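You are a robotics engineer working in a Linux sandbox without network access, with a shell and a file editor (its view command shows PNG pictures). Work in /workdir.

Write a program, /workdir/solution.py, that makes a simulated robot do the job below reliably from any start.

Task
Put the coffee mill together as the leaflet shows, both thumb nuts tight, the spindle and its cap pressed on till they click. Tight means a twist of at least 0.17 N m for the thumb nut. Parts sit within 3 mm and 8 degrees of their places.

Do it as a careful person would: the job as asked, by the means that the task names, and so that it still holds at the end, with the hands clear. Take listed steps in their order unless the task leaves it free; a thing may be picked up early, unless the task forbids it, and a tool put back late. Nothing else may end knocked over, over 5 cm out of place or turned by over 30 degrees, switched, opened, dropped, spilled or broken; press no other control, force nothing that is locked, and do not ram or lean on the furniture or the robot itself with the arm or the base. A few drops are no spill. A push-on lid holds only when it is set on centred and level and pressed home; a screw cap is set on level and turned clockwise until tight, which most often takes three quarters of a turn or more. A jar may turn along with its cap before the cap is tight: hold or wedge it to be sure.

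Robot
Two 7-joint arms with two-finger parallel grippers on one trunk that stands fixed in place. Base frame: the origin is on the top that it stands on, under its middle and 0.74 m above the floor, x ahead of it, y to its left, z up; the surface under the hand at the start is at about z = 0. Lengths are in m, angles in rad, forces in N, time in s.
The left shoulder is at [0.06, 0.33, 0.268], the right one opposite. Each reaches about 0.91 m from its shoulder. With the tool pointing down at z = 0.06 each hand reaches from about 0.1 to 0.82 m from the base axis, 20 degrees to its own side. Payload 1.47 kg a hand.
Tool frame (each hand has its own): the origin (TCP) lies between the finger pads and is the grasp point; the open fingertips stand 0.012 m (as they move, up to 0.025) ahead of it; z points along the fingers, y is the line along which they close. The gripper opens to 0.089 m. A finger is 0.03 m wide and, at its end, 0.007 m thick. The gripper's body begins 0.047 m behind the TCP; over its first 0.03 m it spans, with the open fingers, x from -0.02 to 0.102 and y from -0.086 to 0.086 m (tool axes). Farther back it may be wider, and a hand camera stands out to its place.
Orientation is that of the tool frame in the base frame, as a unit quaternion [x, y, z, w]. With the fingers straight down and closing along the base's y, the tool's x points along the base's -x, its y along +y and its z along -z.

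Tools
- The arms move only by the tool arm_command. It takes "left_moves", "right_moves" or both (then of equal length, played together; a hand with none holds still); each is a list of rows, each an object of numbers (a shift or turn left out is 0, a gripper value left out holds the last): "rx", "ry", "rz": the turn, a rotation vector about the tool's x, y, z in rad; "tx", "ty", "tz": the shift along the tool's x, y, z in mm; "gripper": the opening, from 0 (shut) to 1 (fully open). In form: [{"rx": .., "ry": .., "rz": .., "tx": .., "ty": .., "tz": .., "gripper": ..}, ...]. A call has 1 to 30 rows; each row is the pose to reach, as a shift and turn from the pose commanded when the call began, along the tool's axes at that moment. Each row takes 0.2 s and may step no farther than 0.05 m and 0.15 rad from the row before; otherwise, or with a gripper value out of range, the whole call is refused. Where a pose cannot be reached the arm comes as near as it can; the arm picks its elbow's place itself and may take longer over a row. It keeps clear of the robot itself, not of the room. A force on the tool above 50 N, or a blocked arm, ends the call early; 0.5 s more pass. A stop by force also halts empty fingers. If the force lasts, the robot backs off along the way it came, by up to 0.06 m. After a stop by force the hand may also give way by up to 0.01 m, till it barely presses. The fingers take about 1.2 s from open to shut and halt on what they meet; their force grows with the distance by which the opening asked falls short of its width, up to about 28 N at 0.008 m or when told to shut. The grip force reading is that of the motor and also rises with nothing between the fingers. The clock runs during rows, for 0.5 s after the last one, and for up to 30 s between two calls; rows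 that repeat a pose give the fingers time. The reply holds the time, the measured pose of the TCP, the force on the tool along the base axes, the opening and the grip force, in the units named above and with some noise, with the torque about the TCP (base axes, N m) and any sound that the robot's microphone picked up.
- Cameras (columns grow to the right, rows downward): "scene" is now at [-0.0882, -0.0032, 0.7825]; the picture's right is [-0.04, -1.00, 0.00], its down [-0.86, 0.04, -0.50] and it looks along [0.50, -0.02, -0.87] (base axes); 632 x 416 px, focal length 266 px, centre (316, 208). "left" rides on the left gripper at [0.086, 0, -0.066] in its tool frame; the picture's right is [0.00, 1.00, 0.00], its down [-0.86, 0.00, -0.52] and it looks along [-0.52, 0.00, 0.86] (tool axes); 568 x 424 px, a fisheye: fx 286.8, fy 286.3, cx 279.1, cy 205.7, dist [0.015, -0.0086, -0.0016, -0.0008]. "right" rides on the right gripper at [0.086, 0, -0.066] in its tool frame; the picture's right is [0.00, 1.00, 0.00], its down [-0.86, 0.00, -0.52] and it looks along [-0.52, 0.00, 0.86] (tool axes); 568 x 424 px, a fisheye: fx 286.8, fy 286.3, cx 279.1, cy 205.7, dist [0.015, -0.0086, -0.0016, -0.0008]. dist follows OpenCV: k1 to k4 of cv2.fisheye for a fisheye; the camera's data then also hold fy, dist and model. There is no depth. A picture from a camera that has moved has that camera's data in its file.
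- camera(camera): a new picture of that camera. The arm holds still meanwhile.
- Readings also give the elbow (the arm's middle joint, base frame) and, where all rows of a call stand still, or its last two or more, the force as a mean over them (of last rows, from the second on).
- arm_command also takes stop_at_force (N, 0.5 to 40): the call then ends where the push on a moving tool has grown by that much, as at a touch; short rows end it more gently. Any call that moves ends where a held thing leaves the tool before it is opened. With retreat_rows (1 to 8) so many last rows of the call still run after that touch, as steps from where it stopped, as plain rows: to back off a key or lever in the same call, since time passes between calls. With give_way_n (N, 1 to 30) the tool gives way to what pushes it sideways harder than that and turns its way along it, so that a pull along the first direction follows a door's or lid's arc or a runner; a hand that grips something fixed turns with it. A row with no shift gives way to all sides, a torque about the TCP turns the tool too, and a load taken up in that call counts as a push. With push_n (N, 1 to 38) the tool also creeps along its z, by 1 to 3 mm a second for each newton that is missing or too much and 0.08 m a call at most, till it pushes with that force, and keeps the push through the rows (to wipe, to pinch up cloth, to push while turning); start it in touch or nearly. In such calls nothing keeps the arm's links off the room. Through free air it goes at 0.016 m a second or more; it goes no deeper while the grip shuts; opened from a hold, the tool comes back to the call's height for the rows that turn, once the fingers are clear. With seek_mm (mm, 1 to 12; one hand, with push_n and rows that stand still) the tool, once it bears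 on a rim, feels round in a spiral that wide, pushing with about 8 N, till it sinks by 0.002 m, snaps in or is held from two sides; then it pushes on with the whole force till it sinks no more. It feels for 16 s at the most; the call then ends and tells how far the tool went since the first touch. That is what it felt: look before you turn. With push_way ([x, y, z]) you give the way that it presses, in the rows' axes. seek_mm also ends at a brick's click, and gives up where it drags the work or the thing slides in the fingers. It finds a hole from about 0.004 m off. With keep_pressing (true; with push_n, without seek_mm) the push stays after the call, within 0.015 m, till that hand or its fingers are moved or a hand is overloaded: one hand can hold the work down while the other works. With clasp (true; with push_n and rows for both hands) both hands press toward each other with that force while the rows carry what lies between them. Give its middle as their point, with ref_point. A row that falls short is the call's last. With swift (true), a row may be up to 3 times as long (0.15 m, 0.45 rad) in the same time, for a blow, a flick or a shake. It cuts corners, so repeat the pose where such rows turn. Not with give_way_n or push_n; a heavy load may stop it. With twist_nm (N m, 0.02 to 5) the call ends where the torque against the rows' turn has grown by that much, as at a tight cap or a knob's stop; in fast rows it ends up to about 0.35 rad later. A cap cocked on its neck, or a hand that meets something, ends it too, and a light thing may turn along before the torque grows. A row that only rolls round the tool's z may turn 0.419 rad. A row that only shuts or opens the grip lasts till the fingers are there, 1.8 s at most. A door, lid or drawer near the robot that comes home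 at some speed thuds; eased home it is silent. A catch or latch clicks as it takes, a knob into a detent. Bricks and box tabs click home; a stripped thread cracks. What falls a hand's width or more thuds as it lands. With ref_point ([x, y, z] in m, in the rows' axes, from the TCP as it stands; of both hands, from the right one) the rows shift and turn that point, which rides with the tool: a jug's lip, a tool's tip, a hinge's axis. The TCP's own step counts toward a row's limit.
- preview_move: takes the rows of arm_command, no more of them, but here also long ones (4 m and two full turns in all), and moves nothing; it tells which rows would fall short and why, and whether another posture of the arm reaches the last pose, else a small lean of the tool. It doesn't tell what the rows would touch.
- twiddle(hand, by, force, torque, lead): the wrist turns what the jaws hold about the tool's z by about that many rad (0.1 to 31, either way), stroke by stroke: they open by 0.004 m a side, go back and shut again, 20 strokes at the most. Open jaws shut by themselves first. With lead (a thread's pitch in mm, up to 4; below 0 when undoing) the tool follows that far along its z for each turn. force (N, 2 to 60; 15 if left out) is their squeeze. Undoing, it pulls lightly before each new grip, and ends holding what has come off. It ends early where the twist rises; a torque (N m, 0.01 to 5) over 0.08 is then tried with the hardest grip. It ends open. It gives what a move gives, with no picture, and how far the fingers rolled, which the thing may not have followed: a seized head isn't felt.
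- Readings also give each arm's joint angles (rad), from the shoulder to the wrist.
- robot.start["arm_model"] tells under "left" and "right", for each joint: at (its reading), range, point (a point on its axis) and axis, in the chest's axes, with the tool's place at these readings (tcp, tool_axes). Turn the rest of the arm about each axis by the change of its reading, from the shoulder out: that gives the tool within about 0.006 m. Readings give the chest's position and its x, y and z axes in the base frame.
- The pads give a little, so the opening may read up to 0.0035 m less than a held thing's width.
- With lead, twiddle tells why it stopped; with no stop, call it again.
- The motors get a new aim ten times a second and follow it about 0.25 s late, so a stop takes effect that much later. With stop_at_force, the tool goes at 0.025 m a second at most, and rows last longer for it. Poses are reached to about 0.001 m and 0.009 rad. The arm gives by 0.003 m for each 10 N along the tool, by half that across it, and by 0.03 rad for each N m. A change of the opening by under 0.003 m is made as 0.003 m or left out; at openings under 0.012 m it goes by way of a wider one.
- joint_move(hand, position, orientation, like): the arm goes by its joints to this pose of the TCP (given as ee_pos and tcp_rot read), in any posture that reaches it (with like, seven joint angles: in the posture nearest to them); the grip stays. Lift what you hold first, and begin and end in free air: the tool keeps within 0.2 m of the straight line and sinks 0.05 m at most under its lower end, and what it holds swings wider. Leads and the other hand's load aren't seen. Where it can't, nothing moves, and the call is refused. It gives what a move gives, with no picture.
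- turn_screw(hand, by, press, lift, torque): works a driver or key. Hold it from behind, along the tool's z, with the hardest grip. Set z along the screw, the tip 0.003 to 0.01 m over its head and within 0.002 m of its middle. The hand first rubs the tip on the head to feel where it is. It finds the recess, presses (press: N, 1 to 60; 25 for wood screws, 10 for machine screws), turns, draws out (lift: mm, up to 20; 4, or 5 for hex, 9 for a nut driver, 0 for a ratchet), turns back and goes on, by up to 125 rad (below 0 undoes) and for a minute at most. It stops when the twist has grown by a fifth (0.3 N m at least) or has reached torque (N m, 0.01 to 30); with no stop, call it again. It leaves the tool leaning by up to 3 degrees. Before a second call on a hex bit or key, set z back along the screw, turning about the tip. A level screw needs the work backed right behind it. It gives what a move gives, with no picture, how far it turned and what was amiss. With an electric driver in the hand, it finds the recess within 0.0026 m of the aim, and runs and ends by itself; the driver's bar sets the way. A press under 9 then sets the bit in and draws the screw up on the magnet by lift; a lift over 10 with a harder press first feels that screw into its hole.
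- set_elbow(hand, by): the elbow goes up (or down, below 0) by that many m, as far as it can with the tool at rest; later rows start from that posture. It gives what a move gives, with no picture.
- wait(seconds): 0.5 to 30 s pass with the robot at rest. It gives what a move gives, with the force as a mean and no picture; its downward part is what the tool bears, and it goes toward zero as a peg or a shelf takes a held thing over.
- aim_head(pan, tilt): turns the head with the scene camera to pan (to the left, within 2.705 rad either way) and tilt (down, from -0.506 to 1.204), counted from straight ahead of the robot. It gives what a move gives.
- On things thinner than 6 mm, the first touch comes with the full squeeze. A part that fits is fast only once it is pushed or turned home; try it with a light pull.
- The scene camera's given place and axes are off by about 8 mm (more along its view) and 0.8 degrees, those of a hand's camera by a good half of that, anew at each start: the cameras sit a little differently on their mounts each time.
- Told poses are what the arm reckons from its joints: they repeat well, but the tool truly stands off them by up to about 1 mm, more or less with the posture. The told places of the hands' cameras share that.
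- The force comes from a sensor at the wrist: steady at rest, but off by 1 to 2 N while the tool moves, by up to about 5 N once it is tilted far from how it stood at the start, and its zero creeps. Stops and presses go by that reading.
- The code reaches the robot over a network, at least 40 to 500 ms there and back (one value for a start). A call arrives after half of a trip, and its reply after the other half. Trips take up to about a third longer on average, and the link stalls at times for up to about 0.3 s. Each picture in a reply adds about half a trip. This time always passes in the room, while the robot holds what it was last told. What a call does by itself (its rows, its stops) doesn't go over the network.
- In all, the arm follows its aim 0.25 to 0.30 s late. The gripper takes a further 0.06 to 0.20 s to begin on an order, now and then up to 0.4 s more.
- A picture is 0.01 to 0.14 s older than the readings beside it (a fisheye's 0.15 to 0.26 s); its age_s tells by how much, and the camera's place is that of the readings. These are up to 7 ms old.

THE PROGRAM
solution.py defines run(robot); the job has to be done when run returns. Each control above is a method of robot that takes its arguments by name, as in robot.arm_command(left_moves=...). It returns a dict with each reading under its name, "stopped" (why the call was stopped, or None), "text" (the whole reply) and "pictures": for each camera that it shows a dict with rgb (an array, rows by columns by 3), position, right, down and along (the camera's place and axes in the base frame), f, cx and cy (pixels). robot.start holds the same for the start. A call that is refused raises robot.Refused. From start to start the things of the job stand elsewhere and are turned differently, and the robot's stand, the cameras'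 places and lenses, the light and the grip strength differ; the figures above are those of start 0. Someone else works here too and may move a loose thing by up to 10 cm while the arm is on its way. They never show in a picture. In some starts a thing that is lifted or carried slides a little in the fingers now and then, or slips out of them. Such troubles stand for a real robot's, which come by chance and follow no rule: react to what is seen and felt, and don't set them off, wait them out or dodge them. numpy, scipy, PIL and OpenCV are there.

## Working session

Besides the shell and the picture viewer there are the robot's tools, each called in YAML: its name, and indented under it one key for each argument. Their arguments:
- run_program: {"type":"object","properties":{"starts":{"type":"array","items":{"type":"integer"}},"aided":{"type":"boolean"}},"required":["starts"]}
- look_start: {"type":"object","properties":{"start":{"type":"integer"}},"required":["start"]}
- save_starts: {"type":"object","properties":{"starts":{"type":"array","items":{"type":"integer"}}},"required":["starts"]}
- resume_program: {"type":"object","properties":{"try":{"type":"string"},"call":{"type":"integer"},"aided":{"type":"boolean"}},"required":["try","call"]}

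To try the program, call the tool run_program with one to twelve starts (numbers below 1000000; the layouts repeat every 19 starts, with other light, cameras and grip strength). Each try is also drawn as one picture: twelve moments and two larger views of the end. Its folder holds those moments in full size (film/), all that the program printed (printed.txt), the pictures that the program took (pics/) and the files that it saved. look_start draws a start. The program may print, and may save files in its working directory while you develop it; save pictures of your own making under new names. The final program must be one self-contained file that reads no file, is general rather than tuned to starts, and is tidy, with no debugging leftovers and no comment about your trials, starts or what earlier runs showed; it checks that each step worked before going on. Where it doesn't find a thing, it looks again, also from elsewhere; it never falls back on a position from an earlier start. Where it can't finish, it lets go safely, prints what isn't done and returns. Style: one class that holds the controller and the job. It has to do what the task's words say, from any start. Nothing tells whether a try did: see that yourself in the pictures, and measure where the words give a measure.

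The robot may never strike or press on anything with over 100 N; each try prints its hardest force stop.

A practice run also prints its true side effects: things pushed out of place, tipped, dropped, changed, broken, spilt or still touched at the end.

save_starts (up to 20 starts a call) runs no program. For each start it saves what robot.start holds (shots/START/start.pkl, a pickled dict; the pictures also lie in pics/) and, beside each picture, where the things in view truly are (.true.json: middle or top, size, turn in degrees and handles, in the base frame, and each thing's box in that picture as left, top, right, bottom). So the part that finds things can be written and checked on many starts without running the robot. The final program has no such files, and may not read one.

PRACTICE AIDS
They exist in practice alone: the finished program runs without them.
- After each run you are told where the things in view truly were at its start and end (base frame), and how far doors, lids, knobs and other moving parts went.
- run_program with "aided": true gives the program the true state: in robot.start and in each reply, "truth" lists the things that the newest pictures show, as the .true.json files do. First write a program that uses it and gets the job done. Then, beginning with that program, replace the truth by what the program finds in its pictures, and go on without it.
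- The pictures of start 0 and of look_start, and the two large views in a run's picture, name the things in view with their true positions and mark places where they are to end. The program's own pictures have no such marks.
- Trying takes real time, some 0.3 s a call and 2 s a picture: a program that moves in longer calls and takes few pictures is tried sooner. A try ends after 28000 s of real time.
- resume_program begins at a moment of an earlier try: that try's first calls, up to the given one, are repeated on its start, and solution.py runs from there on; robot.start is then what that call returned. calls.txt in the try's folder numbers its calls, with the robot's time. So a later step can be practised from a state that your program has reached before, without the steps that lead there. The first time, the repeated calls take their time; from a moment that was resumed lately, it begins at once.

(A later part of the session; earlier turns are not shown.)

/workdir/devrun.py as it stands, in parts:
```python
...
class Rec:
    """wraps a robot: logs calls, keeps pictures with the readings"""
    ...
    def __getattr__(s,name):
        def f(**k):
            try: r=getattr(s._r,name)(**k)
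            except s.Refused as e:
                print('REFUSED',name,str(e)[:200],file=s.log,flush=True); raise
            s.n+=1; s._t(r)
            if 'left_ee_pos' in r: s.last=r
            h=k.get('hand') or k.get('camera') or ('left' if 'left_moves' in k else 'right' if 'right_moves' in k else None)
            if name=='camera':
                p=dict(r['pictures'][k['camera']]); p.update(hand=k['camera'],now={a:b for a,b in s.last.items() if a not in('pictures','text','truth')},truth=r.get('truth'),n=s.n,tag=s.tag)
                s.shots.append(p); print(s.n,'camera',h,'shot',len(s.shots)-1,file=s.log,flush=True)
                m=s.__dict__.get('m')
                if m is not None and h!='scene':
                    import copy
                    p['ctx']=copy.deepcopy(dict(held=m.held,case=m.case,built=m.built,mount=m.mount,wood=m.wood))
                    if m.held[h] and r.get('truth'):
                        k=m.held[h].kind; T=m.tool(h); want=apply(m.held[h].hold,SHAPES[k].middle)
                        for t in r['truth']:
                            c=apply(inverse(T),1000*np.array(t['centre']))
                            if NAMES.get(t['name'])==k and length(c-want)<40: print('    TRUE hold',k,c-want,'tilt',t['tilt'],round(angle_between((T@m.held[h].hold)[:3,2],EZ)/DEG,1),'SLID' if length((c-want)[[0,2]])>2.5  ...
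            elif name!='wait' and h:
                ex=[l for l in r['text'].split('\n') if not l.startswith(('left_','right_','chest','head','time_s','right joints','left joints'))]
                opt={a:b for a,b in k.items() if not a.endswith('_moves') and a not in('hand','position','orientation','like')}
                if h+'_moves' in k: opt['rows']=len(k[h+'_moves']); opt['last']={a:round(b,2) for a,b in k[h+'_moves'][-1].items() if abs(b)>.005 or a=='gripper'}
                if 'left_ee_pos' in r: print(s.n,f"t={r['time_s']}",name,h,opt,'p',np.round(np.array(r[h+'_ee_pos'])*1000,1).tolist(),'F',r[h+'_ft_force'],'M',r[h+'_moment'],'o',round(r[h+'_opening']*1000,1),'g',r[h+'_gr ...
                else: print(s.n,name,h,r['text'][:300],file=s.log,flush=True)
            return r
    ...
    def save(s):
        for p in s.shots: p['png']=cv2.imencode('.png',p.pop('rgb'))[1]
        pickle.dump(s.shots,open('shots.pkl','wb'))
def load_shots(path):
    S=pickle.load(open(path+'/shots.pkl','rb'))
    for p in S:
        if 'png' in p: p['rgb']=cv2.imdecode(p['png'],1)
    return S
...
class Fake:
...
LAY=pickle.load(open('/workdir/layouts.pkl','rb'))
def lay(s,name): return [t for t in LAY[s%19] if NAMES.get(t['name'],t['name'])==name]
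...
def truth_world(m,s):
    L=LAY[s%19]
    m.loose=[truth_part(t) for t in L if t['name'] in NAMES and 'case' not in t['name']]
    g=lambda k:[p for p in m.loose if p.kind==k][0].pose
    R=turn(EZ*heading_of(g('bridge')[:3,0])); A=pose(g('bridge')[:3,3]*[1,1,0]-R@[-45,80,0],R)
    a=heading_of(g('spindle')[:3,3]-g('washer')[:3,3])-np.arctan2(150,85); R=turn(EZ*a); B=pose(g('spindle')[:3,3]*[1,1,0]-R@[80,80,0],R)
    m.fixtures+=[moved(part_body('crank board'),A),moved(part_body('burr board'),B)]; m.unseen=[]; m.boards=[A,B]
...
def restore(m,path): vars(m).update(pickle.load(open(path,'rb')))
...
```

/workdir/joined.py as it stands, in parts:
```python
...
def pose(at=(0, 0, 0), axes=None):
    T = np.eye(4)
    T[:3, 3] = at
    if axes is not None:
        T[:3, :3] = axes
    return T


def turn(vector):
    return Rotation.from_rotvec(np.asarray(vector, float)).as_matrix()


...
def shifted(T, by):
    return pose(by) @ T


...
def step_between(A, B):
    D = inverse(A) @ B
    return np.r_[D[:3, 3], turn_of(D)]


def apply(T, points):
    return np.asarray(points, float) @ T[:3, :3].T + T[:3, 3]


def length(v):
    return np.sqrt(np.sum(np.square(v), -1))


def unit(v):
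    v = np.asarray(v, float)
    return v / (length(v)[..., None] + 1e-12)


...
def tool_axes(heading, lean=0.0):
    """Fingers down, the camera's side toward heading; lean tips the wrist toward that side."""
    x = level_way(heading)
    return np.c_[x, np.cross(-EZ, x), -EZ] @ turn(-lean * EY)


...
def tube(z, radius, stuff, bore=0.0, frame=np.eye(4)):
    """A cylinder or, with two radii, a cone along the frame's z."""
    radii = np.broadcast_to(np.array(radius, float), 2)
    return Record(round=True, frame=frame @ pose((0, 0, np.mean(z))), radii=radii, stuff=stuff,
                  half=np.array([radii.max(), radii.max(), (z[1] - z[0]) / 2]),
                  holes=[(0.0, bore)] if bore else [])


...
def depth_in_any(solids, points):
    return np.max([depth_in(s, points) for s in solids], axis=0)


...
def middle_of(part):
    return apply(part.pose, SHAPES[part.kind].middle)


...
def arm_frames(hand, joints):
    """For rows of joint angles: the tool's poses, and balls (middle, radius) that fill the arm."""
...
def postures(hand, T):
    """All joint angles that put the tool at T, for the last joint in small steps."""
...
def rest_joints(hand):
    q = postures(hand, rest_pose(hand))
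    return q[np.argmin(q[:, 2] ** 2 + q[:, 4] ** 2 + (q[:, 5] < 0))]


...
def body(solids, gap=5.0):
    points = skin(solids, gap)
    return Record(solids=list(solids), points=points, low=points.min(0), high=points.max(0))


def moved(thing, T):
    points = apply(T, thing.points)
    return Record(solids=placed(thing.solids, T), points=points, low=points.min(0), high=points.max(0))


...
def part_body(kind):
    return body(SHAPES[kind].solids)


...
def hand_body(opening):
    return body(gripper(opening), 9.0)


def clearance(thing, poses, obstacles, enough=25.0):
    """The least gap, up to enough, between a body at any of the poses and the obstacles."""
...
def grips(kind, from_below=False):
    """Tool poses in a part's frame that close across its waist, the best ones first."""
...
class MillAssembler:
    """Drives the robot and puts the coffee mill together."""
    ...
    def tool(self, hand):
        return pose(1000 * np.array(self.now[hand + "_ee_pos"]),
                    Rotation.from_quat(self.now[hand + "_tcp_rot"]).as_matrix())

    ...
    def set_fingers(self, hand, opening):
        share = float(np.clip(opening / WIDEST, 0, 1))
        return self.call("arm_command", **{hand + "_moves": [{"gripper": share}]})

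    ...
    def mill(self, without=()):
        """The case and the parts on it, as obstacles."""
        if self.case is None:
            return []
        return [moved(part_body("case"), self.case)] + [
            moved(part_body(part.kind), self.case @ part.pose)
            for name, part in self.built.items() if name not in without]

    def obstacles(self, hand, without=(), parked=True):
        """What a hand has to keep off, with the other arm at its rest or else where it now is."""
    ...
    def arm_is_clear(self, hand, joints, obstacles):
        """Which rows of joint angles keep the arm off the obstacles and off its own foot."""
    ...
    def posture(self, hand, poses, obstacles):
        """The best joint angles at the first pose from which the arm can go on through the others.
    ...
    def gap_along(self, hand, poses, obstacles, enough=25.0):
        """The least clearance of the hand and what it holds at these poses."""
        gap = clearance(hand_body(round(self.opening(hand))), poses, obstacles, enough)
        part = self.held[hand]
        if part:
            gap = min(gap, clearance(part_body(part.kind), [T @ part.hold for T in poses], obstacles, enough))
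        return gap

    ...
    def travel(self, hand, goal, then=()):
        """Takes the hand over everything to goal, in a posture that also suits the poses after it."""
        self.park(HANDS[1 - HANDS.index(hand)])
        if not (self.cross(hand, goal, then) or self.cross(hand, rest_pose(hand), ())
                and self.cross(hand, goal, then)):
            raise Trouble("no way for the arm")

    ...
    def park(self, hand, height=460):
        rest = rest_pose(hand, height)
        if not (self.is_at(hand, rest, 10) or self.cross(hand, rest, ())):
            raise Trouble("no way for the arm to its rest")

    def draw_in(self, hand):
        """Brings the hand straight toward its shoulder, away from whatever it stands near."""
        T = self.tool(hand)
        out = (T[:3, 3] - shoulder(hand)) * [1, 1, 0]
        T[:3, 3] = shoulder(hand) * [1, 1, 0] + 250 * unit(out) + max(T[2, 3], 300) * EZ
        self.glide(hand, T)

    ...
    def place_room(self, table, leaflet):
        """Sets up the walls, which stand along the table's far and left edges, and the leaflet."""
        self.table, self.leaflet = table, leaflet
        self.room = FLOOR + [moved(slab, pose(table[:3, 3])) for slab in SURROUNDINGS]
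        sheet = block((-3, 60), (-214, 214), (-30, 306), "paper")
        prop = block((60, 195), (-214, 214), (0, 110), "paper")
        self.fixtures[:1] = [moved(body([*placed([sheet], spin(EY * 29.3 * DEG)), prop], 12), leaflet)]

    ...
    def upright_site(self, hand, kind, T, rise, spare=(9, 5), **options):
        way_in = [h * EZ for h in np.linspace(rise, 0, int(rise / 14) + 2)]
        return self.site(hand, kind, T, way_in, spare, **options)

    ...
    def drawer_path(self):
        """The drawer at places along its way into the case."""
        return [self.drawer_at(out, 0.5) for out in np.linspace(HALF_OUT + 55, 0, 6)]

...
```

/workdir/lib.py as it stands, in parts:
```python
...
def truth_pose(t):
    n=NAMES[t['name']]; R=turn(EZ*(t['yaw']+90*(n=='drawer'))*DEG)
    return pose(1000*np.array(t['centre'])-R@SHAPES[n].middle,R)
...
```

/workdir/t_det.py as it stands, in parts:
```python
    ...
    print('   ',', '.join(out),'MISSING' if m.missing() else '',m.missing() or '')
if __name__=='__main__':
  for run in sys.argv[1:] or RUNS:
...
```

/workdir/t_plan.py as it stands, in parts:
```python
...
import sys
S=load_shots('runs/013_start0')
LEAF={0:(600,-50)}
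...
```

View /workdir/v/a.png

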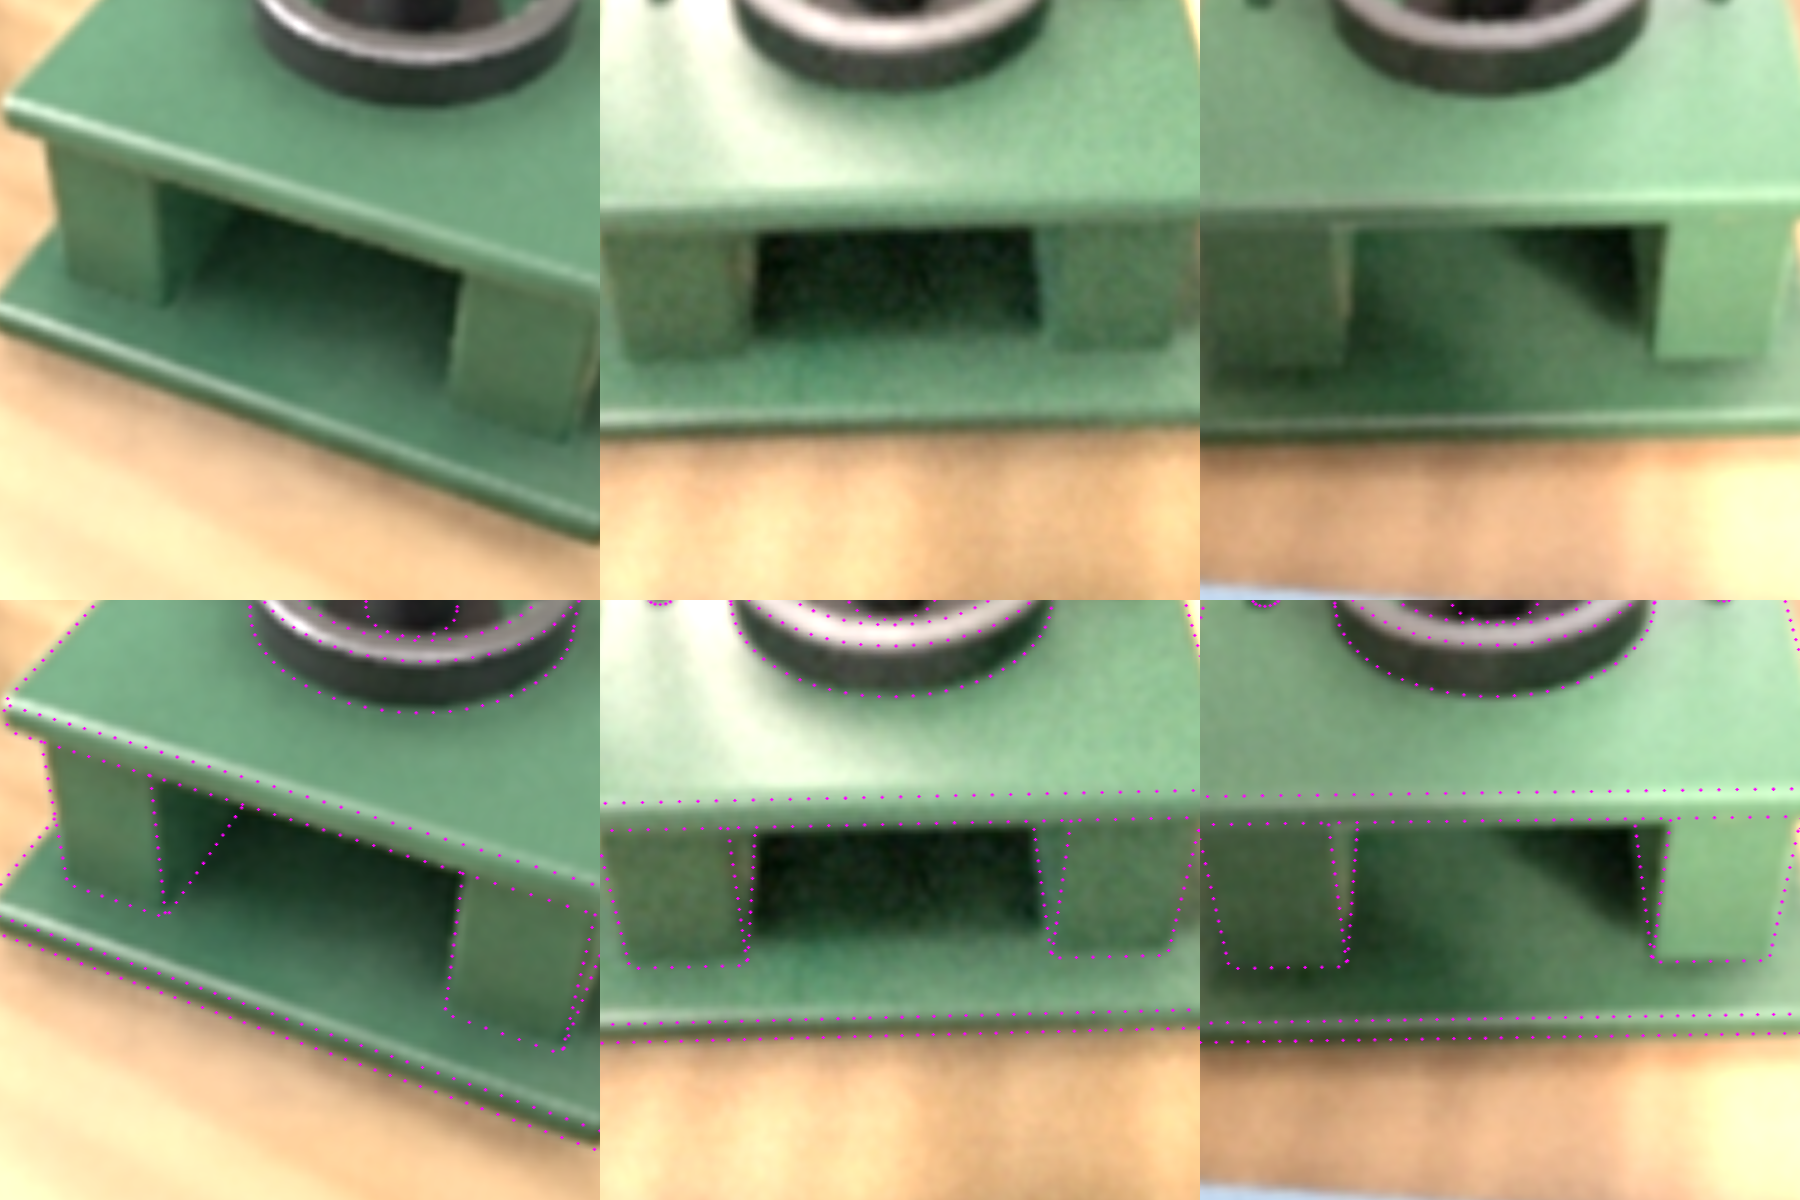

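```bash
cd /workdir
cat > t_why.py <<'E'
from devrun import *
import sys
S=load_shots('runs/013_start0')
def world(s):
    m=MillAssembler(Fake(S[0]['now'])); lf=[t['centre'] for t in LAY[s] if 'leaflet' in t['name']]
    lf=np.array(lf[0])*1000 if lf else np.array([610,0,0])
    m.place_room(pose((lf[0]-275,lf[1],0)),pose((lf[0]-94,lf[1],0))); truth_world(m,s); m.case=truth_pose(lay(s,'case')[0])
    for p in m.loose:
        p.level=True; p.sure=True
        if p.tilt>60: p.pose=pose(middle_of(p),turn(EY*p.tilt*DEG))@pose(-SHAPES[p.kind].middle)
    return m
def topview(m,name='v/a.png',extra=()):
    im=np.full((900,1300,3),255,np.uint8)
    def px(p): return (int(650-p[1]),int(760-p[0]))
    for o in [*m.fixtures,*FRAME,*m.mill(),*extra]:
        for p in o.points: cv2.circle(im,px(p),1,(120,120,120),-1)
    for q in m.loose:
        for p in moved(part_body(q.kind),q.pose).points: cv2.circle(im,px(p),1,(0,0,200),-1)
        cv2.putText(im,q.kind,px(q.pose[:3,3]+[15,0,0]),0,.4,(200,0,0),1)
    for p in apply(m.table,SHAPES['table'].points): cv2.circle(im,px(p),1,(0,150,0),-1)
    if m.case is not None:
        for T in m.drawer_path():
            for p in moved(part_body('drawer'),T).points: cv2.circle(im,px(p),0,(0,150,150),-1)
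    return im
if __name__=='__main__':
    ims=[cv2.resize(topview(world(s)),(975,675),interpolation=cv2.INTER_AREA) for s in (2,18,17)]
    m=world(14); restore(m,'runs/018_start14/state_drawer.pkl'); ims.append(cv2.resize(topview(m),(975,675),interpolation=cv2.INTER_AREA))
    save('v/a.png',[i[...,::-1] for i in ims],2)
E
python t_why.py
```

```text
(no output)
```

View /workdir/v/a.png

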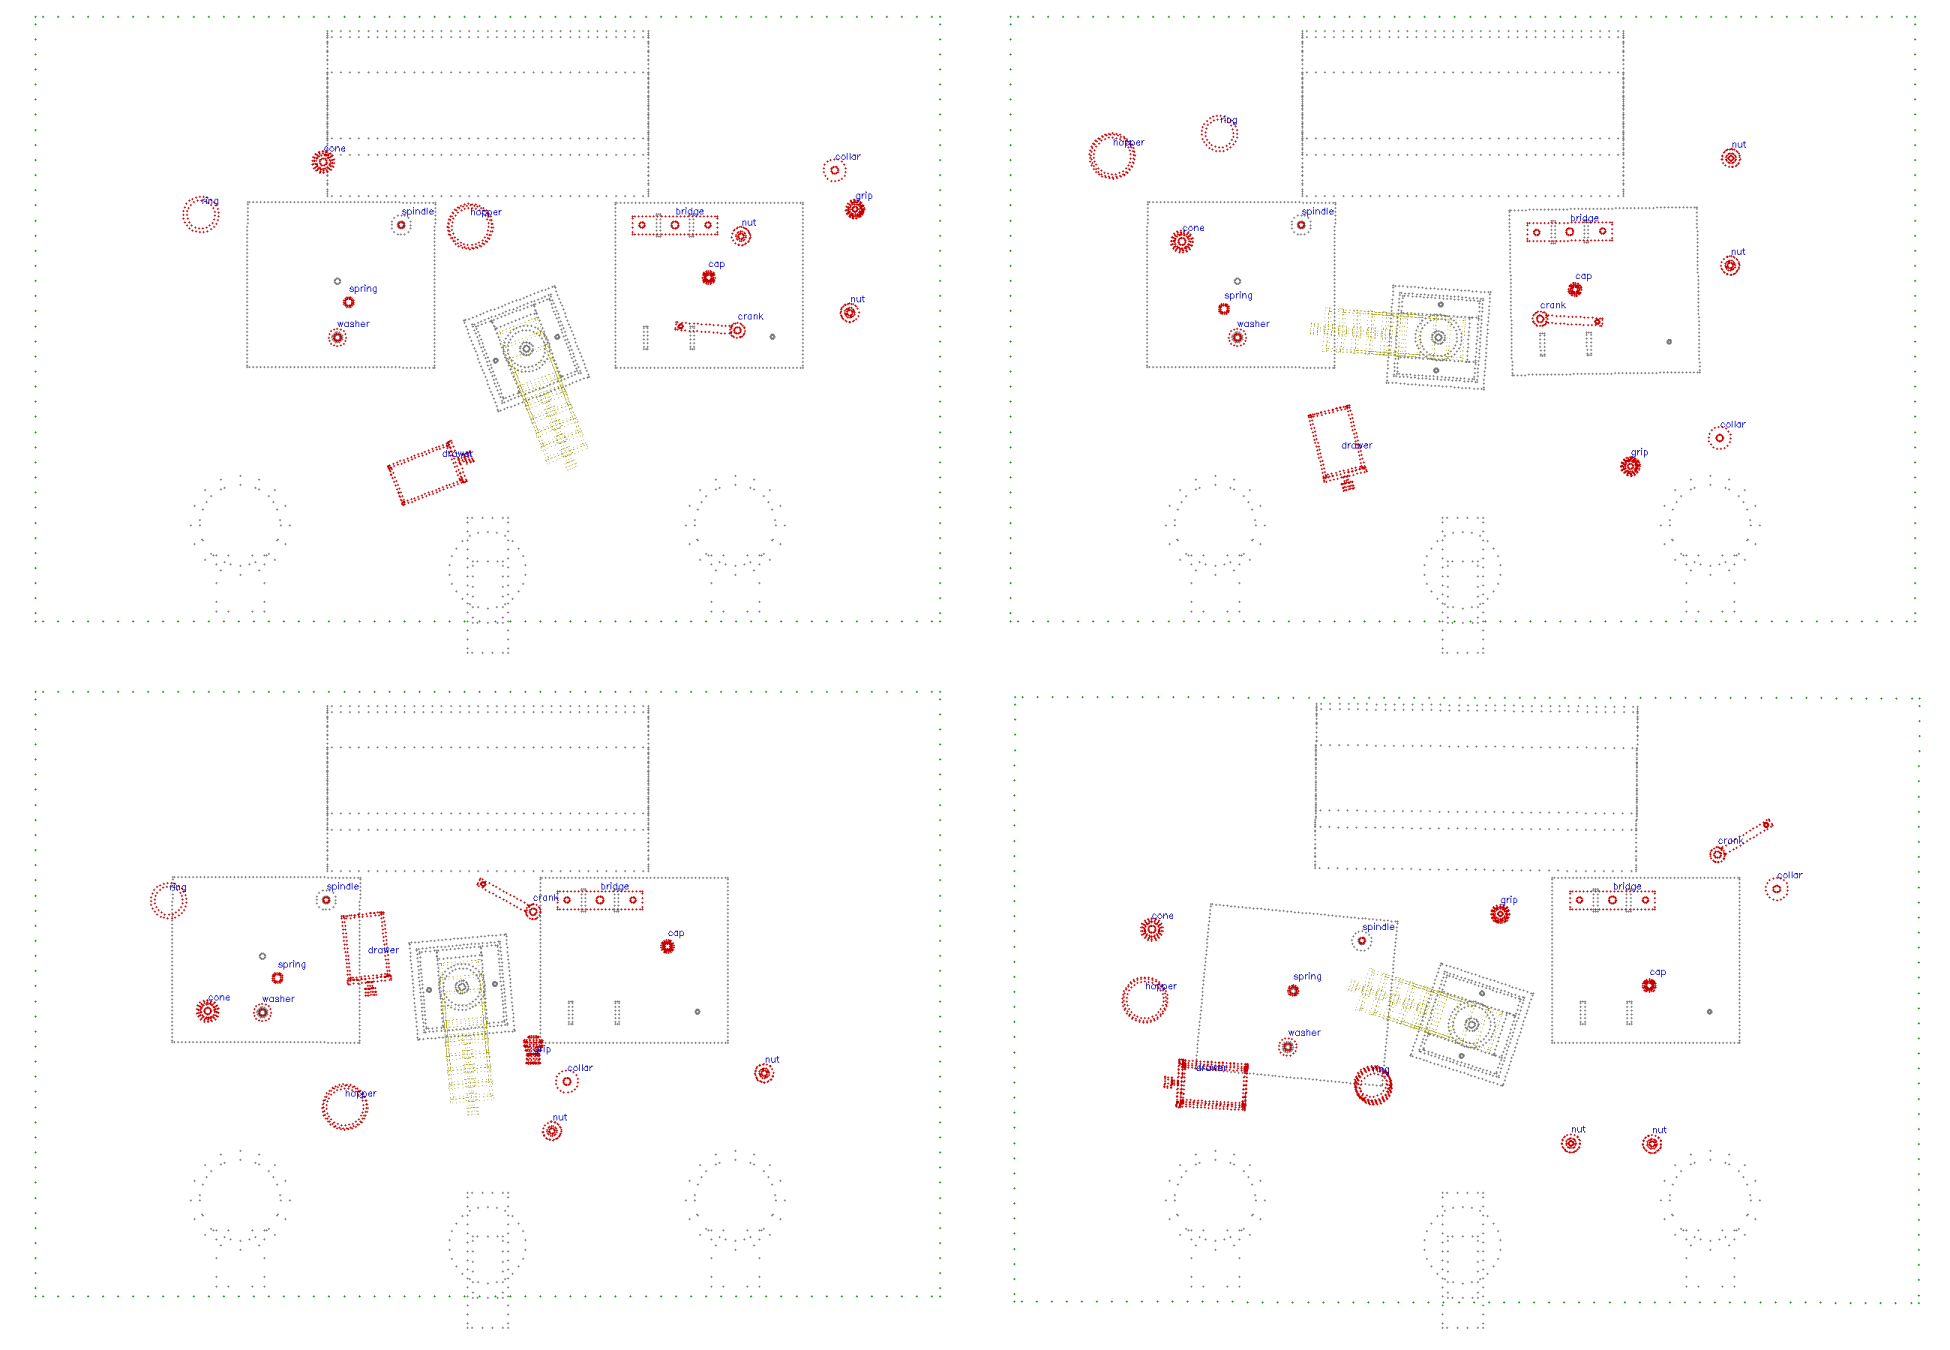

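```bash
cd /workdir && cat > t_why2.py <<'E'
from t_why import *
def why(m,part,from_below=False,maxn=14):
    for hand in HANDS:
        site=m.upright_site(hand,part.kind,part.pose,55,(14,9,6),without=[part])
        seen=set()
        for g in grips(part.kind,from_below):
            if (g.side,g.lean) in seen: continue
            seen.add((g.side,g.lean)); res=[]
            for t in site.turns:
                T=site.pose@t@g.pose
                if T[2,2]>-0.5: continue
                n=[len(postures(hand,shifted(T,h*EZ))) for h in (0,55,125)]
                c=[int(m.arm_is_clear(hand,postures(hand,shifted(T,h*EZ)),site.obstacles).sum()) if k else 0 for h,k in zip((0,55,125),n)]
                gaps=[clearance(hand_body(round(WAISTS[part.kind][0]+6)),[shifted(T,h*EZ) for h in (0,20,40,60,100,150,185)],[o]) for o in site.obstacles]
                res.append((min(c)>0,round(min(gaps),1),int(np.argmin(gaps)),n,c))
            if res: print(hand,round(g.side),g.lean,g.height,max(res))
m=world(14); restore(m,'runs/018_start14/state_drawer.pkl'); p=[p for p in m.loose if p.kind=='drawer'][0]; why(m,p)
print([ (i,o.solids[0].stuff) for i,o in enumerate(m.obstacles('left'))])
E
python t_why2.py
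```

```text
left 0 0 8 (False, np.float64(-1.1), 10, [51, 78, 103], [0, 0, 93])
left 3 0 8 (False, np.float64(-1.1), 10, [49, 66, 87], [0, 0, 79])
left 0 9 8 (False, np.float64(-5.4), 10, [38, 64, 91], [0, 0, 75])
left 3 9 16 (True, np.float64(5.5), 10, [65, 84, 96], [65, 78, 72])
left 0 14 8 (False, np.float64(-6.1), 10, [52, 62, 83], [0, 0, 57])
left 3 -14 8 (False, np.float64(-6.1), 10, [51, 65, 85], [0, 0, 69])
left 0 -14 8 (True, np.float64(5.4), 10, [95, 104, 102], [58, 72, 82])
left 3 14 8 (True, np.float64(5.4), 10, [78, 88, 97], [56, 62, 71])
left 0 19 8 (True, np.float64(-6.1), 10, [60, 63, 81], [60, 55, 53])
left 3 19 8 (True, np.float64(6.4), 0, [97, 90, 118], [50, 42, 76])
left 0 25 8 (True, np.float64(-6.1), 10, [71, 75, 90], [69, 61, 49])
left 3 -25 8 (True, np.float64(-6.1), 10, [90, 87, 97], [88, 73, 67])
left 0 -25 16 (True, np.float64(11.2), 10, [105, 112, 157], [30, 45, 108])
left 3 25 16 (True, np.float64(11.2), 10, [90, 94, 158], [32, 45, 101])
left 0 35 9 (True, np.float64(-3.6), 10, [87, 92, 109], [43, 62, 46])
left 3 -35 9 (True, np.float64(-3.6), 10, [102, 106, 108], [58, 76, 63])
left 0 -35 21 (False, np.float64(16.5), 10, [112, 126, 164], [0, 37, 120])
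left 3 35 21 (False, np.float64(16.5), 10, [102, 129, 167], [0, 51, 123])
left 0 45 9 (True, np.float64(-7.3), 0, [88, 95, 134], [34, 32, 65])
left 3 -45 9 (True, np.float64(-1.6), 0, [104, 108, 130], [50, 47, 61])
left 0 -45 27 (False, np.float64(19.1), 10, [149, 148, 169], [0, 0, 78])
left 3 45 27 (False, np.float64(15.6), 0, [150, 148, 171], [0, 0, 96])
right 0 0 8 (False, np.float64(-1.1), 10, [24, 26, 19], [0, 0, 0])
right 3 0 8 (False, np.float64(-1.1), 10, [45, 51, 44], [0, 0, 0])
right 0 9 8 (False, np.float64(-5.4), 10, [34, 38, 35], [0, 0, 0])
right 3 9 16 (False, np.float64(5.5), 10, [0, 0, 0], [0, 0, 0])
right 0 14 8 (False, np.float64(-6.1), 10, [41, 40, 42], [0, 0, 0])
right 3 -14 8 (False, np.float64(-6.1), 10, [49, 55, 59], [0, 0, 0])
right 0 -14 8 (False, np.float64(5.4), 10, [0, 0, 0], [0, 0, 0])
right 3 14 8 (False, np.float64(5.4), 10, [0, 0, 0], [0, 0, 0])
right 0 19 8 (False, np.float64(-6.1), 10, [49, 47, 44], [0, 0, 18])
right 3 19 8 (False, np.float64(6.4), 0, [0, 0, 0], [0, 0, 0])
right 0 25 8 (True, np.float64(-6.1), 10, [58, 59, 52], [22, 24, 18])
right 3 -25 8 (True, np.float64(-6.1), 10, [70, 65, 65], [27, 32, 31])
right 0 -25 16 (False, np.float64(11.2), 10, [0, 0, 0], [0, 0, 0])
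right 3 25 16 (False, np.float64(11.2), 10, [0, 0, 0], [0, 0, 0])
right 0 35 9 (True, np.float64(-3.6), 10, [169, 172, 141], [34, 37, 33])
right 3 -35 9 (True, np.float64(-3.6), 10, [168, 161, 135], [41, 40, 42])
right 0 -35 21 (False, np.float64(16.5), 10, [0, 0, 0], [0, 0, 0])
right 3 35 21 (False, np.float64(16.5), 10, [0, 0, 0], [0, 0, 0])
right 0 45 9 (True, np.float64(-7.3), 0, [305, 298, 212], [141, 172, 149])
right 3 -45 9 (True, np.float64(-1.6), 0, [309, 302, 218], [146, 174, 154])
right 0 -45 27 (False, np.float64(19.1), 10, [0, 0, 0], [0, 0, 0])
right 3 45 27 (False, np.float64(15.6), 0, [0, 0, 0], [0, 0, 0])
[(0, 'room'), (1, 'room'), (2, 'room'), (3, 'room'), (4, 'room'), (5, 'room'), (6, 'room'), (7, 'paper'), (8, 'blue'), (9, 'blue'), (10, 'robot'), (11, 'robot'), (12, 'robot'), (13, 'green'), (14, 'robot'), (15, 'hand'), (16, 'steel'), (17, 'steel'), (18, 'brass'), (19, 'green'), (20, 'dark'), (21, 'brass'), (22, 'brass'), (23, 'dark'), (24, 'brass'), (25, 'steel'), (26, 'copper'), (27, 'steel'), (28, 'brown'), (29, 'wood')]
```

```bash
cd /workdir && python - <<'E'
p='devrun.py'; s=open(p).read()
s=s.replace("""                s.shots.append(p); print(""","""                p['png']=cv2.imencode('.png',p.pop('rgb'))[1]
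                s.shots.append(p); print(""")
s=s.replace("""        for p in s.shots: p['png']=cv2.imencode('.png',p.pop('rgb'))[1]
""","")
open(p,'w').write(s)
E
cat > solution.py <<'E'
import os; os.environ['OPENBLAS_NUM_THREADS']='1'
import sys; sys.path.insert(0,'/workdir')
from devrun import *
import contextlib
def run(robot):
    rec=Rec(robot); m=rec.m=MillAssembler(rec); out=[]
    rng=np.random.default_rng(1)
    with contextlib.redirect_stdout(rec.log):
      try:
        for h in HANDS: m.draw_in(h)
        for h in HANDS: m.park(h)
        print(m.now['text'])
        m.room=FLOOR+[moved(s,pose((325,-50,0))) for s in SURROUNDINGS]
        n=0
        for it in range(400):
            if n>=36: break
            T=pose((rng.uniform(220,330),rng.uniform(-150,420),rng.uniform(200,330)),tool_axes(rng.uniform(-np.pi,np.pi),rng.choice([0,0,14,-25,35,-45])*DEG))
            if m.gap_along('left',[T],m.obstacles('left'),40)<40 or not m.posture('left',[T],m.obstacles('left')): continue
            try: m.travel('left',T)
            except Trouble as e: print(e); continue
            m.set_fingers('left',[30,88][n%2]); n+=1
            T=m.tool('left')
            for tgt in ([60,330,60],[60,330,250],[-20,0,60],[-20,0,300],[60,-330,80],[60,-330,300],[200,-330,330]):
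                d=np.array(tgt,float)-T[:3,3]; k=min(30,int(length(d)/12))
                ps=[shifted(T,d*(i+1)/k) for i in range(k)]
                rows=[dict(zip(("tx","ty","tz","rx","ry","rz"),map(float,step_between(T,P)))) for P in ps]
                r=robot.preview_move(left_moves=rows)
                out.append(dict(T=T,poses=ps,text=r['text'],keys=list(r),now={a:b for a,b in m.now.items() if a not in('pictures','text','truth')}))
      except Exception as e: print(traceback.format_exc())
    pickle.dump(out,open('prev.pkl','wb')); rec.log.flush()
E
```

```text
(no output)
```

run_program:
  starts: [0]
  aided: true

```text
start 0: the program ran to its end; ended at 257 s after 330 calls; force stops 0; side effects: none; picture: runs/019_start0/film.png
truly, at the start (base frame, m): coffee mill case middle [0.284, -0.033, 0.072], turned -100.0 degrees; grounds box middle [0.286, 0.11, 0.027], turned -116.0 degrees; cone burr middle [0.441, 0.22, 0.02], turned 150.0 degrees; ring burr middle [0.452, 0.311, 0.02], turned 108.0 degrees; burr spring middle [0.394, 0.229, 0.019], turned -29.0 degrees; thrust washer middle [0.31, 0.2, 0.018], turned -90.0 degrees; copper hopper middle [0.18, 0.239, 0.025], turned -135.0 degrees; bridge bar middle [0.46, -0.25, 0.02], turned -90.0 degrees; grind collar middle [0.461, -0.463, 0.009], turned 127.0 degrees; crank arm middle [0.47, -0.373, 0.021], turned 89.0 degrees; crank grip middle [0.224, -0.293, 0.018], turned 90.0 degrees; mill spindle middle [0.46, 0.115, 0.063], turned -90.0 degrees; thumb nut middle [0.632, -0.347, 0.007], turned 39.0 degrees; thumb nut middle [0.35, -0.366, 0.015], turned 177.0 degrees; spindle cap middle [0.358, -0.281, 0.016], turned -89.0 degrees; blue crank board middle [0.38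, -0.295, 0.01], turned -90.0 degrees
truly, at the end (base frame, m): coffee mill case middle [0.284, -0.033, 0.072], turned -100.0 degrees; grounds box middle [0.286, 0.11, 0.027], turned -116.0 degrees; cone burr middle [0.441, 0.22, 0.02], turned 150.0 degrees; ring burr middle [0.452, 0.311, 0.02], turned 108.0 degrees; burr spring middle [0.394, 0.229, 0.019], turned -29.0 degrees; thrust washer middle [0.31, 0.2, 0.018], turned -90.0 degrees; copper hopper middle [0.18, 0.239, 0.025], turned -135.0 degrees; bridge bar middle [0.46, -0.25, 0.02], turned -90.0 degrees; grind collar middle [0.461, -0.463, 0.009], turned 127.0 degrees; crank arm middle [0.47, -0.373, 0.021], turned 89.0 degrees; crank grip middle [0.224, -0.293, 0.018], turned 90.0 degrees; mill spindle middle [0.46, 0.115, 0.063], turned -90.0 degrees; thumb nut middle [0.632, -0.347, 0.007], turned 39.0 degrees; thumb nut middle [0.35, -0.366, 0.015], turned 177.0 degrees; spindle cap middle [0.358, -0.281, 0.016], turned -89.0 degrees; blue burr board middle [0.38, 0.195, 0.017], turned -90.0 degrees
```

```bash
cd /workdir && head -30 runs/019_start0/log.txt | cut -c1-200; grep -c REFUSED runs/019_start0/log.txt; python - <<'E'
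import pickle
o=pickle.load(open('runs/019_start0/prev.pkl','rb'))
print(len(o),o[0]['keys'])
for k in (0,1,2,3,4,5,6): print(k,o[k]['text'][:700].replace('\n',' | '))
E
```

```text
1 t=1.5 arm_command left {'rows': 4, 'last': {'tx': 94.79, 'ty': 59.62}} p [271.2, 197.7, 356.0] F [0.0, 0.4, -0.4] M [-0.04, 0.02, -0.01] o 88.7 g 0.0 
2 t=3.2 arm_command right {'rows': 4, 'last': {'tx': 112.5, 'ty': -37.14, 'tz': -0.22}} p [296.9, -251.9, 315.9] F [0.1, 0.1, -0.2] M [-0.02, 0.01, 0.01] o 88.7 g 0.1 
3 t=5.3 joint_move left {} p [309.7, 325.0, 460.0] F [-0.1, -0.2, -0.1] M [0.01, -0.02, 0.02] o 88.7 g 0.1 
4 t=7.6 joint_move right {} p [310.0, -325.2, 460.2] F [-0.1, -0.3, -0.1] M [0.03, -0.01, 0.0] o 88.7 g 0.1 
time_s: 7.6
left_ee_pos: [0.3097, 0.3252, 0.46]
left_tcp_rot: [-0.707, 0.707, -0.003, 0.0]
left_ft_force: [-0.1, -0.1, -0.3]
left_moment: [0.01, -0.01, 0.0]
left_opening: 0.0887
left_gripper_force: 0.1
left_joint angles: [0.023, -0.641, -0.003, 1.922, 0.002, 1.857, -1.552]
left_elbow: [-0.073, 0.3332, 0.534]
right_ee_pos: [0.31, -0.3252, 0.4602]
right_tcp_rot: [0.706, 0.708, 0.001, -0.001]
right_ft_force: [-0.1, -0.3, -0.1]
right_moment: [0.03, -0.01, 0.0]
right_opening: 0.0887
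right_gripper_force: 0.1
right_joint angles: [0.019, -0.637, -0.002, 1.918, 0.002, 1.861, -1.553]
right_elbow: [-0.0721, -0.3329, 0.5351]
chest position: [0.0, -0.0, 0.2682]
chest axes: [[1.0, 0.0, 0.0], [0.0, 1.0, 0.0], [0.0, 0.0, 1.0]]
head pan, tilt: [-0.044, 1.047]
5 t=10.7 joint_move left {} p [266.5, 321.8, 252.9] F [0.2, 0.3, 0.0] M [-0.05, 0.03, -0.01] o 88.7 g 0.0 
6 t=12.5 arm_command left {'rows': 1, 'last': {'gripper': 0.34}} p [266.5, 321.9, 252.8] F [0.1, 0.1, -0.2] M [-0.04, 0.01, 0.01] o 30.0 g 0.0 
7 t=16.3 joint_move left {} p [222.9, 279.4, 269.7] F [0.0, -0.1, -0.2] M [0.02, 0.01, 0.0] o 30.0 g 0.1 
8 t=18.1 arm_command left {'rows': 1, 'last': {'gripper': 0.99}} p [222.8, 279.5, 269.5] F [0.0, -0.2, -0.2] M [0.03, 0.01, 0.0] o 88.7 g 0.1 
9 t=21.7 joint_move left {} p [253.9, 107.8, 217.1] F [0.3, 0.1, 0.2] M [-0.04, 0.0, 0.04] o 88.7 g 0.0 
10 t=23.9 arm_command left {'rows': 1, 'last': {'gripper': 0.34}} p [253.7, 108.5, 216.9] F [0.2, 0.1, 0.0] M [-0.01, 0.0, 0.02] o 30.0 g 0.0 
0
252 ['stopped', 'text', 'left hand would fall short', 'truth', 'pictures']
0 left hand would fall short: row 10, 11, 12, 13, 14, 15, 16, 17, 18, 19, 20, 21, 22, 23 (row 10: the arm would meet the robot's body; short by 0.011 m and 0.0 rad; no clear posture reaches the last pose from here)
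1 left hand would fall short: row 10, 11, 12, 13, 14, 15, 16, 17 (row 10: the arm would meet the robot's body; short by 0.011 m and 0.0 rad; no clear posture reaches the last pose from here)
2 left hand would fall short: row 26, 27, 28, 29, 30 (row 26: the arm would meet the robot's body; short by 0.015 m and 0.0 rad; no clear posture reaches the last pose from here)
3 left hand would fall short: row 29, 30 (row 29: the arm would meet the robot's body; short by 0.014 m and 0.0 rad; no clear posture reaches the last pose from here)
4 left hand would fall short: row 23, 24, 25, 26, 27, 28, 29, 30 (row 23: the arm would meet the other arm; short by 0.016 m and 0.0 rad; no clear posture reaches the last pose from here)
5 left hand would fall short: row 24, 25, 26, 27, 28, 29, 30 (row 24: the arm would meet the other arm; short by 0.017 m and 0.0 rad; no clear posture reaches the last pose from here)
6 left hand would fall short: row 28, 29, 30 (row 28: the arm would meet the other arm; short by 0.006 m and 0.0 rad; no clear posture reaches the last pose from here; it does with the tool turned by [-0.244, -0.471, 0.0] rad about the base axes)
```

```bash
cd /workdir && cat > t_keep.py <<'E'
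from devrun import *
import re
o=pickle.load(open('runs/019_start0/prev.pkl','rb'))
tools,balls,radii=arm_frames('right',rest_joints('right'))
arm=body([tube((-r,r),r,'robot',frame=pose(at)) for at,r in zip(balls[0],radii)],60)
OB={'own':FRAME[0],'ocol':FRAME[1],'mast':FRAME[2],'oarm':arm,'ohand':moved(hand_body(89),tools[0])}
rows=[]
for e in o:
    t=e['text']; g=re.search(r'\(row (\d+): ([^;]*); short by ([\d.]+) m and ([\d.]+) rad;? ?([^)]*)',t)
    op=round(1000*e['now']['left_opening'])
    if g:
        k=int(g[1])-1; d=unit(e['poses'][-1][:3,3]-e['T'][:3,3]); T=shifted(e['poses'][k],-d*1000*float(g[3])); why=g[2]
    else: T=e['poses'][-1]; why='free'
    gaps={n:clearance(hand_body(op),[T],[b],120) for n,b in OB.items()}
    n=min(gaps,key=gaps.get)
    # nearest hand point
    P=apply(T,hand_body(op).points); j=np.argmax(depth_in_any(OB[n].solids,P))
    q=postures('left',T); 
    rows.append((why,n,round(gaps[n]),op,hand_body(op).points[j].round(),T[:3,3].round(),P[j].round(),len(q),g[3] if g else ''))
for r in sorted(rows,key=lambda r:(r[0],r[1],r[2])):
    if r[0]!='free' or r[2]<25: print(r[0][-12:],*r[1:])
E
python t_keep.py | awk '{print}' | cut -c1-120 > v/k.txt; wc -l v/k.txt; awk '{k=$1" "$2" "$3; c[k]++} END{for(k in c) print c[k],k}' v/k.txt | sort -k2 | head -30; grep -E ' own ' v/k.txt | awk 'NR%2==0' | head -45
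```

```text
252 v/k.txt
4 free mast -19
1 free ocol 2
1 free ocol 3
1 free ocol 4
1 free ocol 7
1 free ocol 8
1 free ohand -5
1 free ohand -7
1 free ohand 11
1 free ohand 12
86 he other arm
1 he shoulder) mast
1 he shoulder) ohand
8 he shoulder) own
2 is stretched ohand
63 robot's body mast
2 robot's body ocol
1 robot's body ohand
75 robot's body own
he shoulder) own 2 30 [-60.  20. -79.] [130. 222. 113.] [ 88. 268. 192.] 102 0.007
he shoulder) own 12 88 [  38.  -52. -165.] [228. 234. 189.] [137. 337. 303.] 108 0.009
he shoulder) own 34 30 [  38.  -52. -165.] [106. 119. 154.] [129. 252. 268.] 102 0.019
he shoulder) own 39 88 [  38.  -52. -165.] [236. 142. 188.] [146. 244. 302.] 101 0.012
robot's body own -30 88 [112. -17. -62.] [178. 277. 253.] [ 90. 349. 315.] 165 0.004
robot's body own -28 30 [-60.  20. -79.] [152. 299. 238.] [ 95. 327. 317.] 163 0.011
robot's body own -22 88 [-21.  54. -52.] [119. 258. 278.] [ 57. 286. 316.] 134 0.012
robot's body own -19 30 [  8.  69. -39.] [148. 253. 269.] [ 98. 302. 308.] 169 0.009
robot's body own -18 30 [ -8. -69. -34.] [109. 230. 270.] [ 95. 297. 304.] 160 0.011
robot's body own -16 88 [ -38.   52. -132.] [157. 211. 219.] [ 86. 287. 323.] 85 0.012
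robot's body own -15 88 [ -60.   20. -121.] [205. 227. 287.] [107. 312. 330.] 131 0.015
robot's body own -14 88 [ 112.  -17. -104.] [177. 186. 253.] [112. 324. 274.] 108 0.011
robot's body own -13 88 [  8. -90. -82.] [215. 309. 168.] [113. 331. 231.] 115 0.01
robot's body own -12 89 [ 97. -17. -62.] [136. 225. 273.] [114. 333. 309.] 169 0.01
robot's body own -11 30 [ -38.   52. -165.] [171. 289. 161.] [109. 306. 326.] 89 0.008
robot's body own -10 88 [ 112.  -17. -104.] [221. 304. 214.] [115. 344. 318.] 165 0.003
robot's body own -10 30 [-21.  54. -74.] [160. 293. 258.] [102. 293. 332.] 159 0.009
robot's body own -10 30 [-15. -28.  15.] [113. 257. 249.] [ 97. 288. 246.] 139 0.006
robot's body own -9 30 [-35. -20. -79.] [101. 246. 256.] [ 90. 284. 336.] 158 0.016
robot's body own -8 30 [ 112.   17. -104.] [201. 198. 157.] [ 99. 287. 231.] 98 0.005
robot's body own -7 30 [ -8. -69. -70.] [192. 310. 243.] [119. 335. 305.] 186 0.012
robot's body own -6 30 [-15. -22.  25.] [118. 263. 240.] [109. 296. 228.] 143 0.003
robot's body own -6 30 [  8.  69. -70.] [150. 232. 255.] [101. 286. 322.] 162 0.012
robot's body own -5 30 [  8.  69. -70.] [151. 231. 171.] [102. 285. 237.] 108 0.005
robot's body own -4 30 [-60. -20. -79.] [185. 325. 176.] [122. 326. 256.] 146 0.011
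robot's body own -3 88 [-15.  44.  13.] [ 99. 259. 260.] [ 53. 267. 252.] 139 0.006
robot's body own -3 88 [  38.   52. -165.] [166. 232. 149.] [ 82. 271. 300.] 90 0.004
robot's body own -3 30 [ -8. -69. -70.] [195. 310. 172.] [123. 335. 234.] 130 0.005
robot's body own -1 89 [  38.  -52. -104.] [186. 302. 235.] [122. 310. 338.] 160 0.009
robot's body own 1 30 [  8.  69. -34.] [198. 328. 162.] [125. 317. 186.] 130 0.011
robot's body own 1 89 [  38.  -52. -165.] [153. 200. 155.] [ 98. 275. 306.] 94 0.011
robot's body own 3 30 [ -8. -69. -34.] [164. 326. 162.] [113. 374. 195.] 170 0.012
robot's body own 3 30 [ -60.   20. -121.] [184. 288. 140.] [128. 316. 261.] 93 0.009
robot's body own 4 30 [ -8. -69. -34.] [166. 326. 276.] [115. 374. 309.] 153 0.012
robot's body own 4 30 [  38.  -52. -165.] [197. 218. 191.] [129. 337. 304.] 113 0.015
robot's body own 6 88 [ 29.  54. -47.] [123. 229. 111.] [115. 283. 166.] 132 0.016
robot's body own 6 88 [-15.  44.  13.] [ 94. 258. 247.] [ 46. 259. 246.] 125 0.012
robot's body own 9 88 [112.  17. -62.] [186. 195. 206.] [ 97. 265. 268.] 154 0.016
robot's body own 10 88 [  8.  80. -35.] [139. 230. 111.] [121. 311. 142.] 174 0.012
robot's body own 11 30 [ -8.  69. -70.] [162. 213. 146.] [109. 271. 206.] 88 0.004
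robot's body own 14 30 [-15.  22.  25.] [144. 282. 140.] [110. 283. 128.] 185 0.014
```

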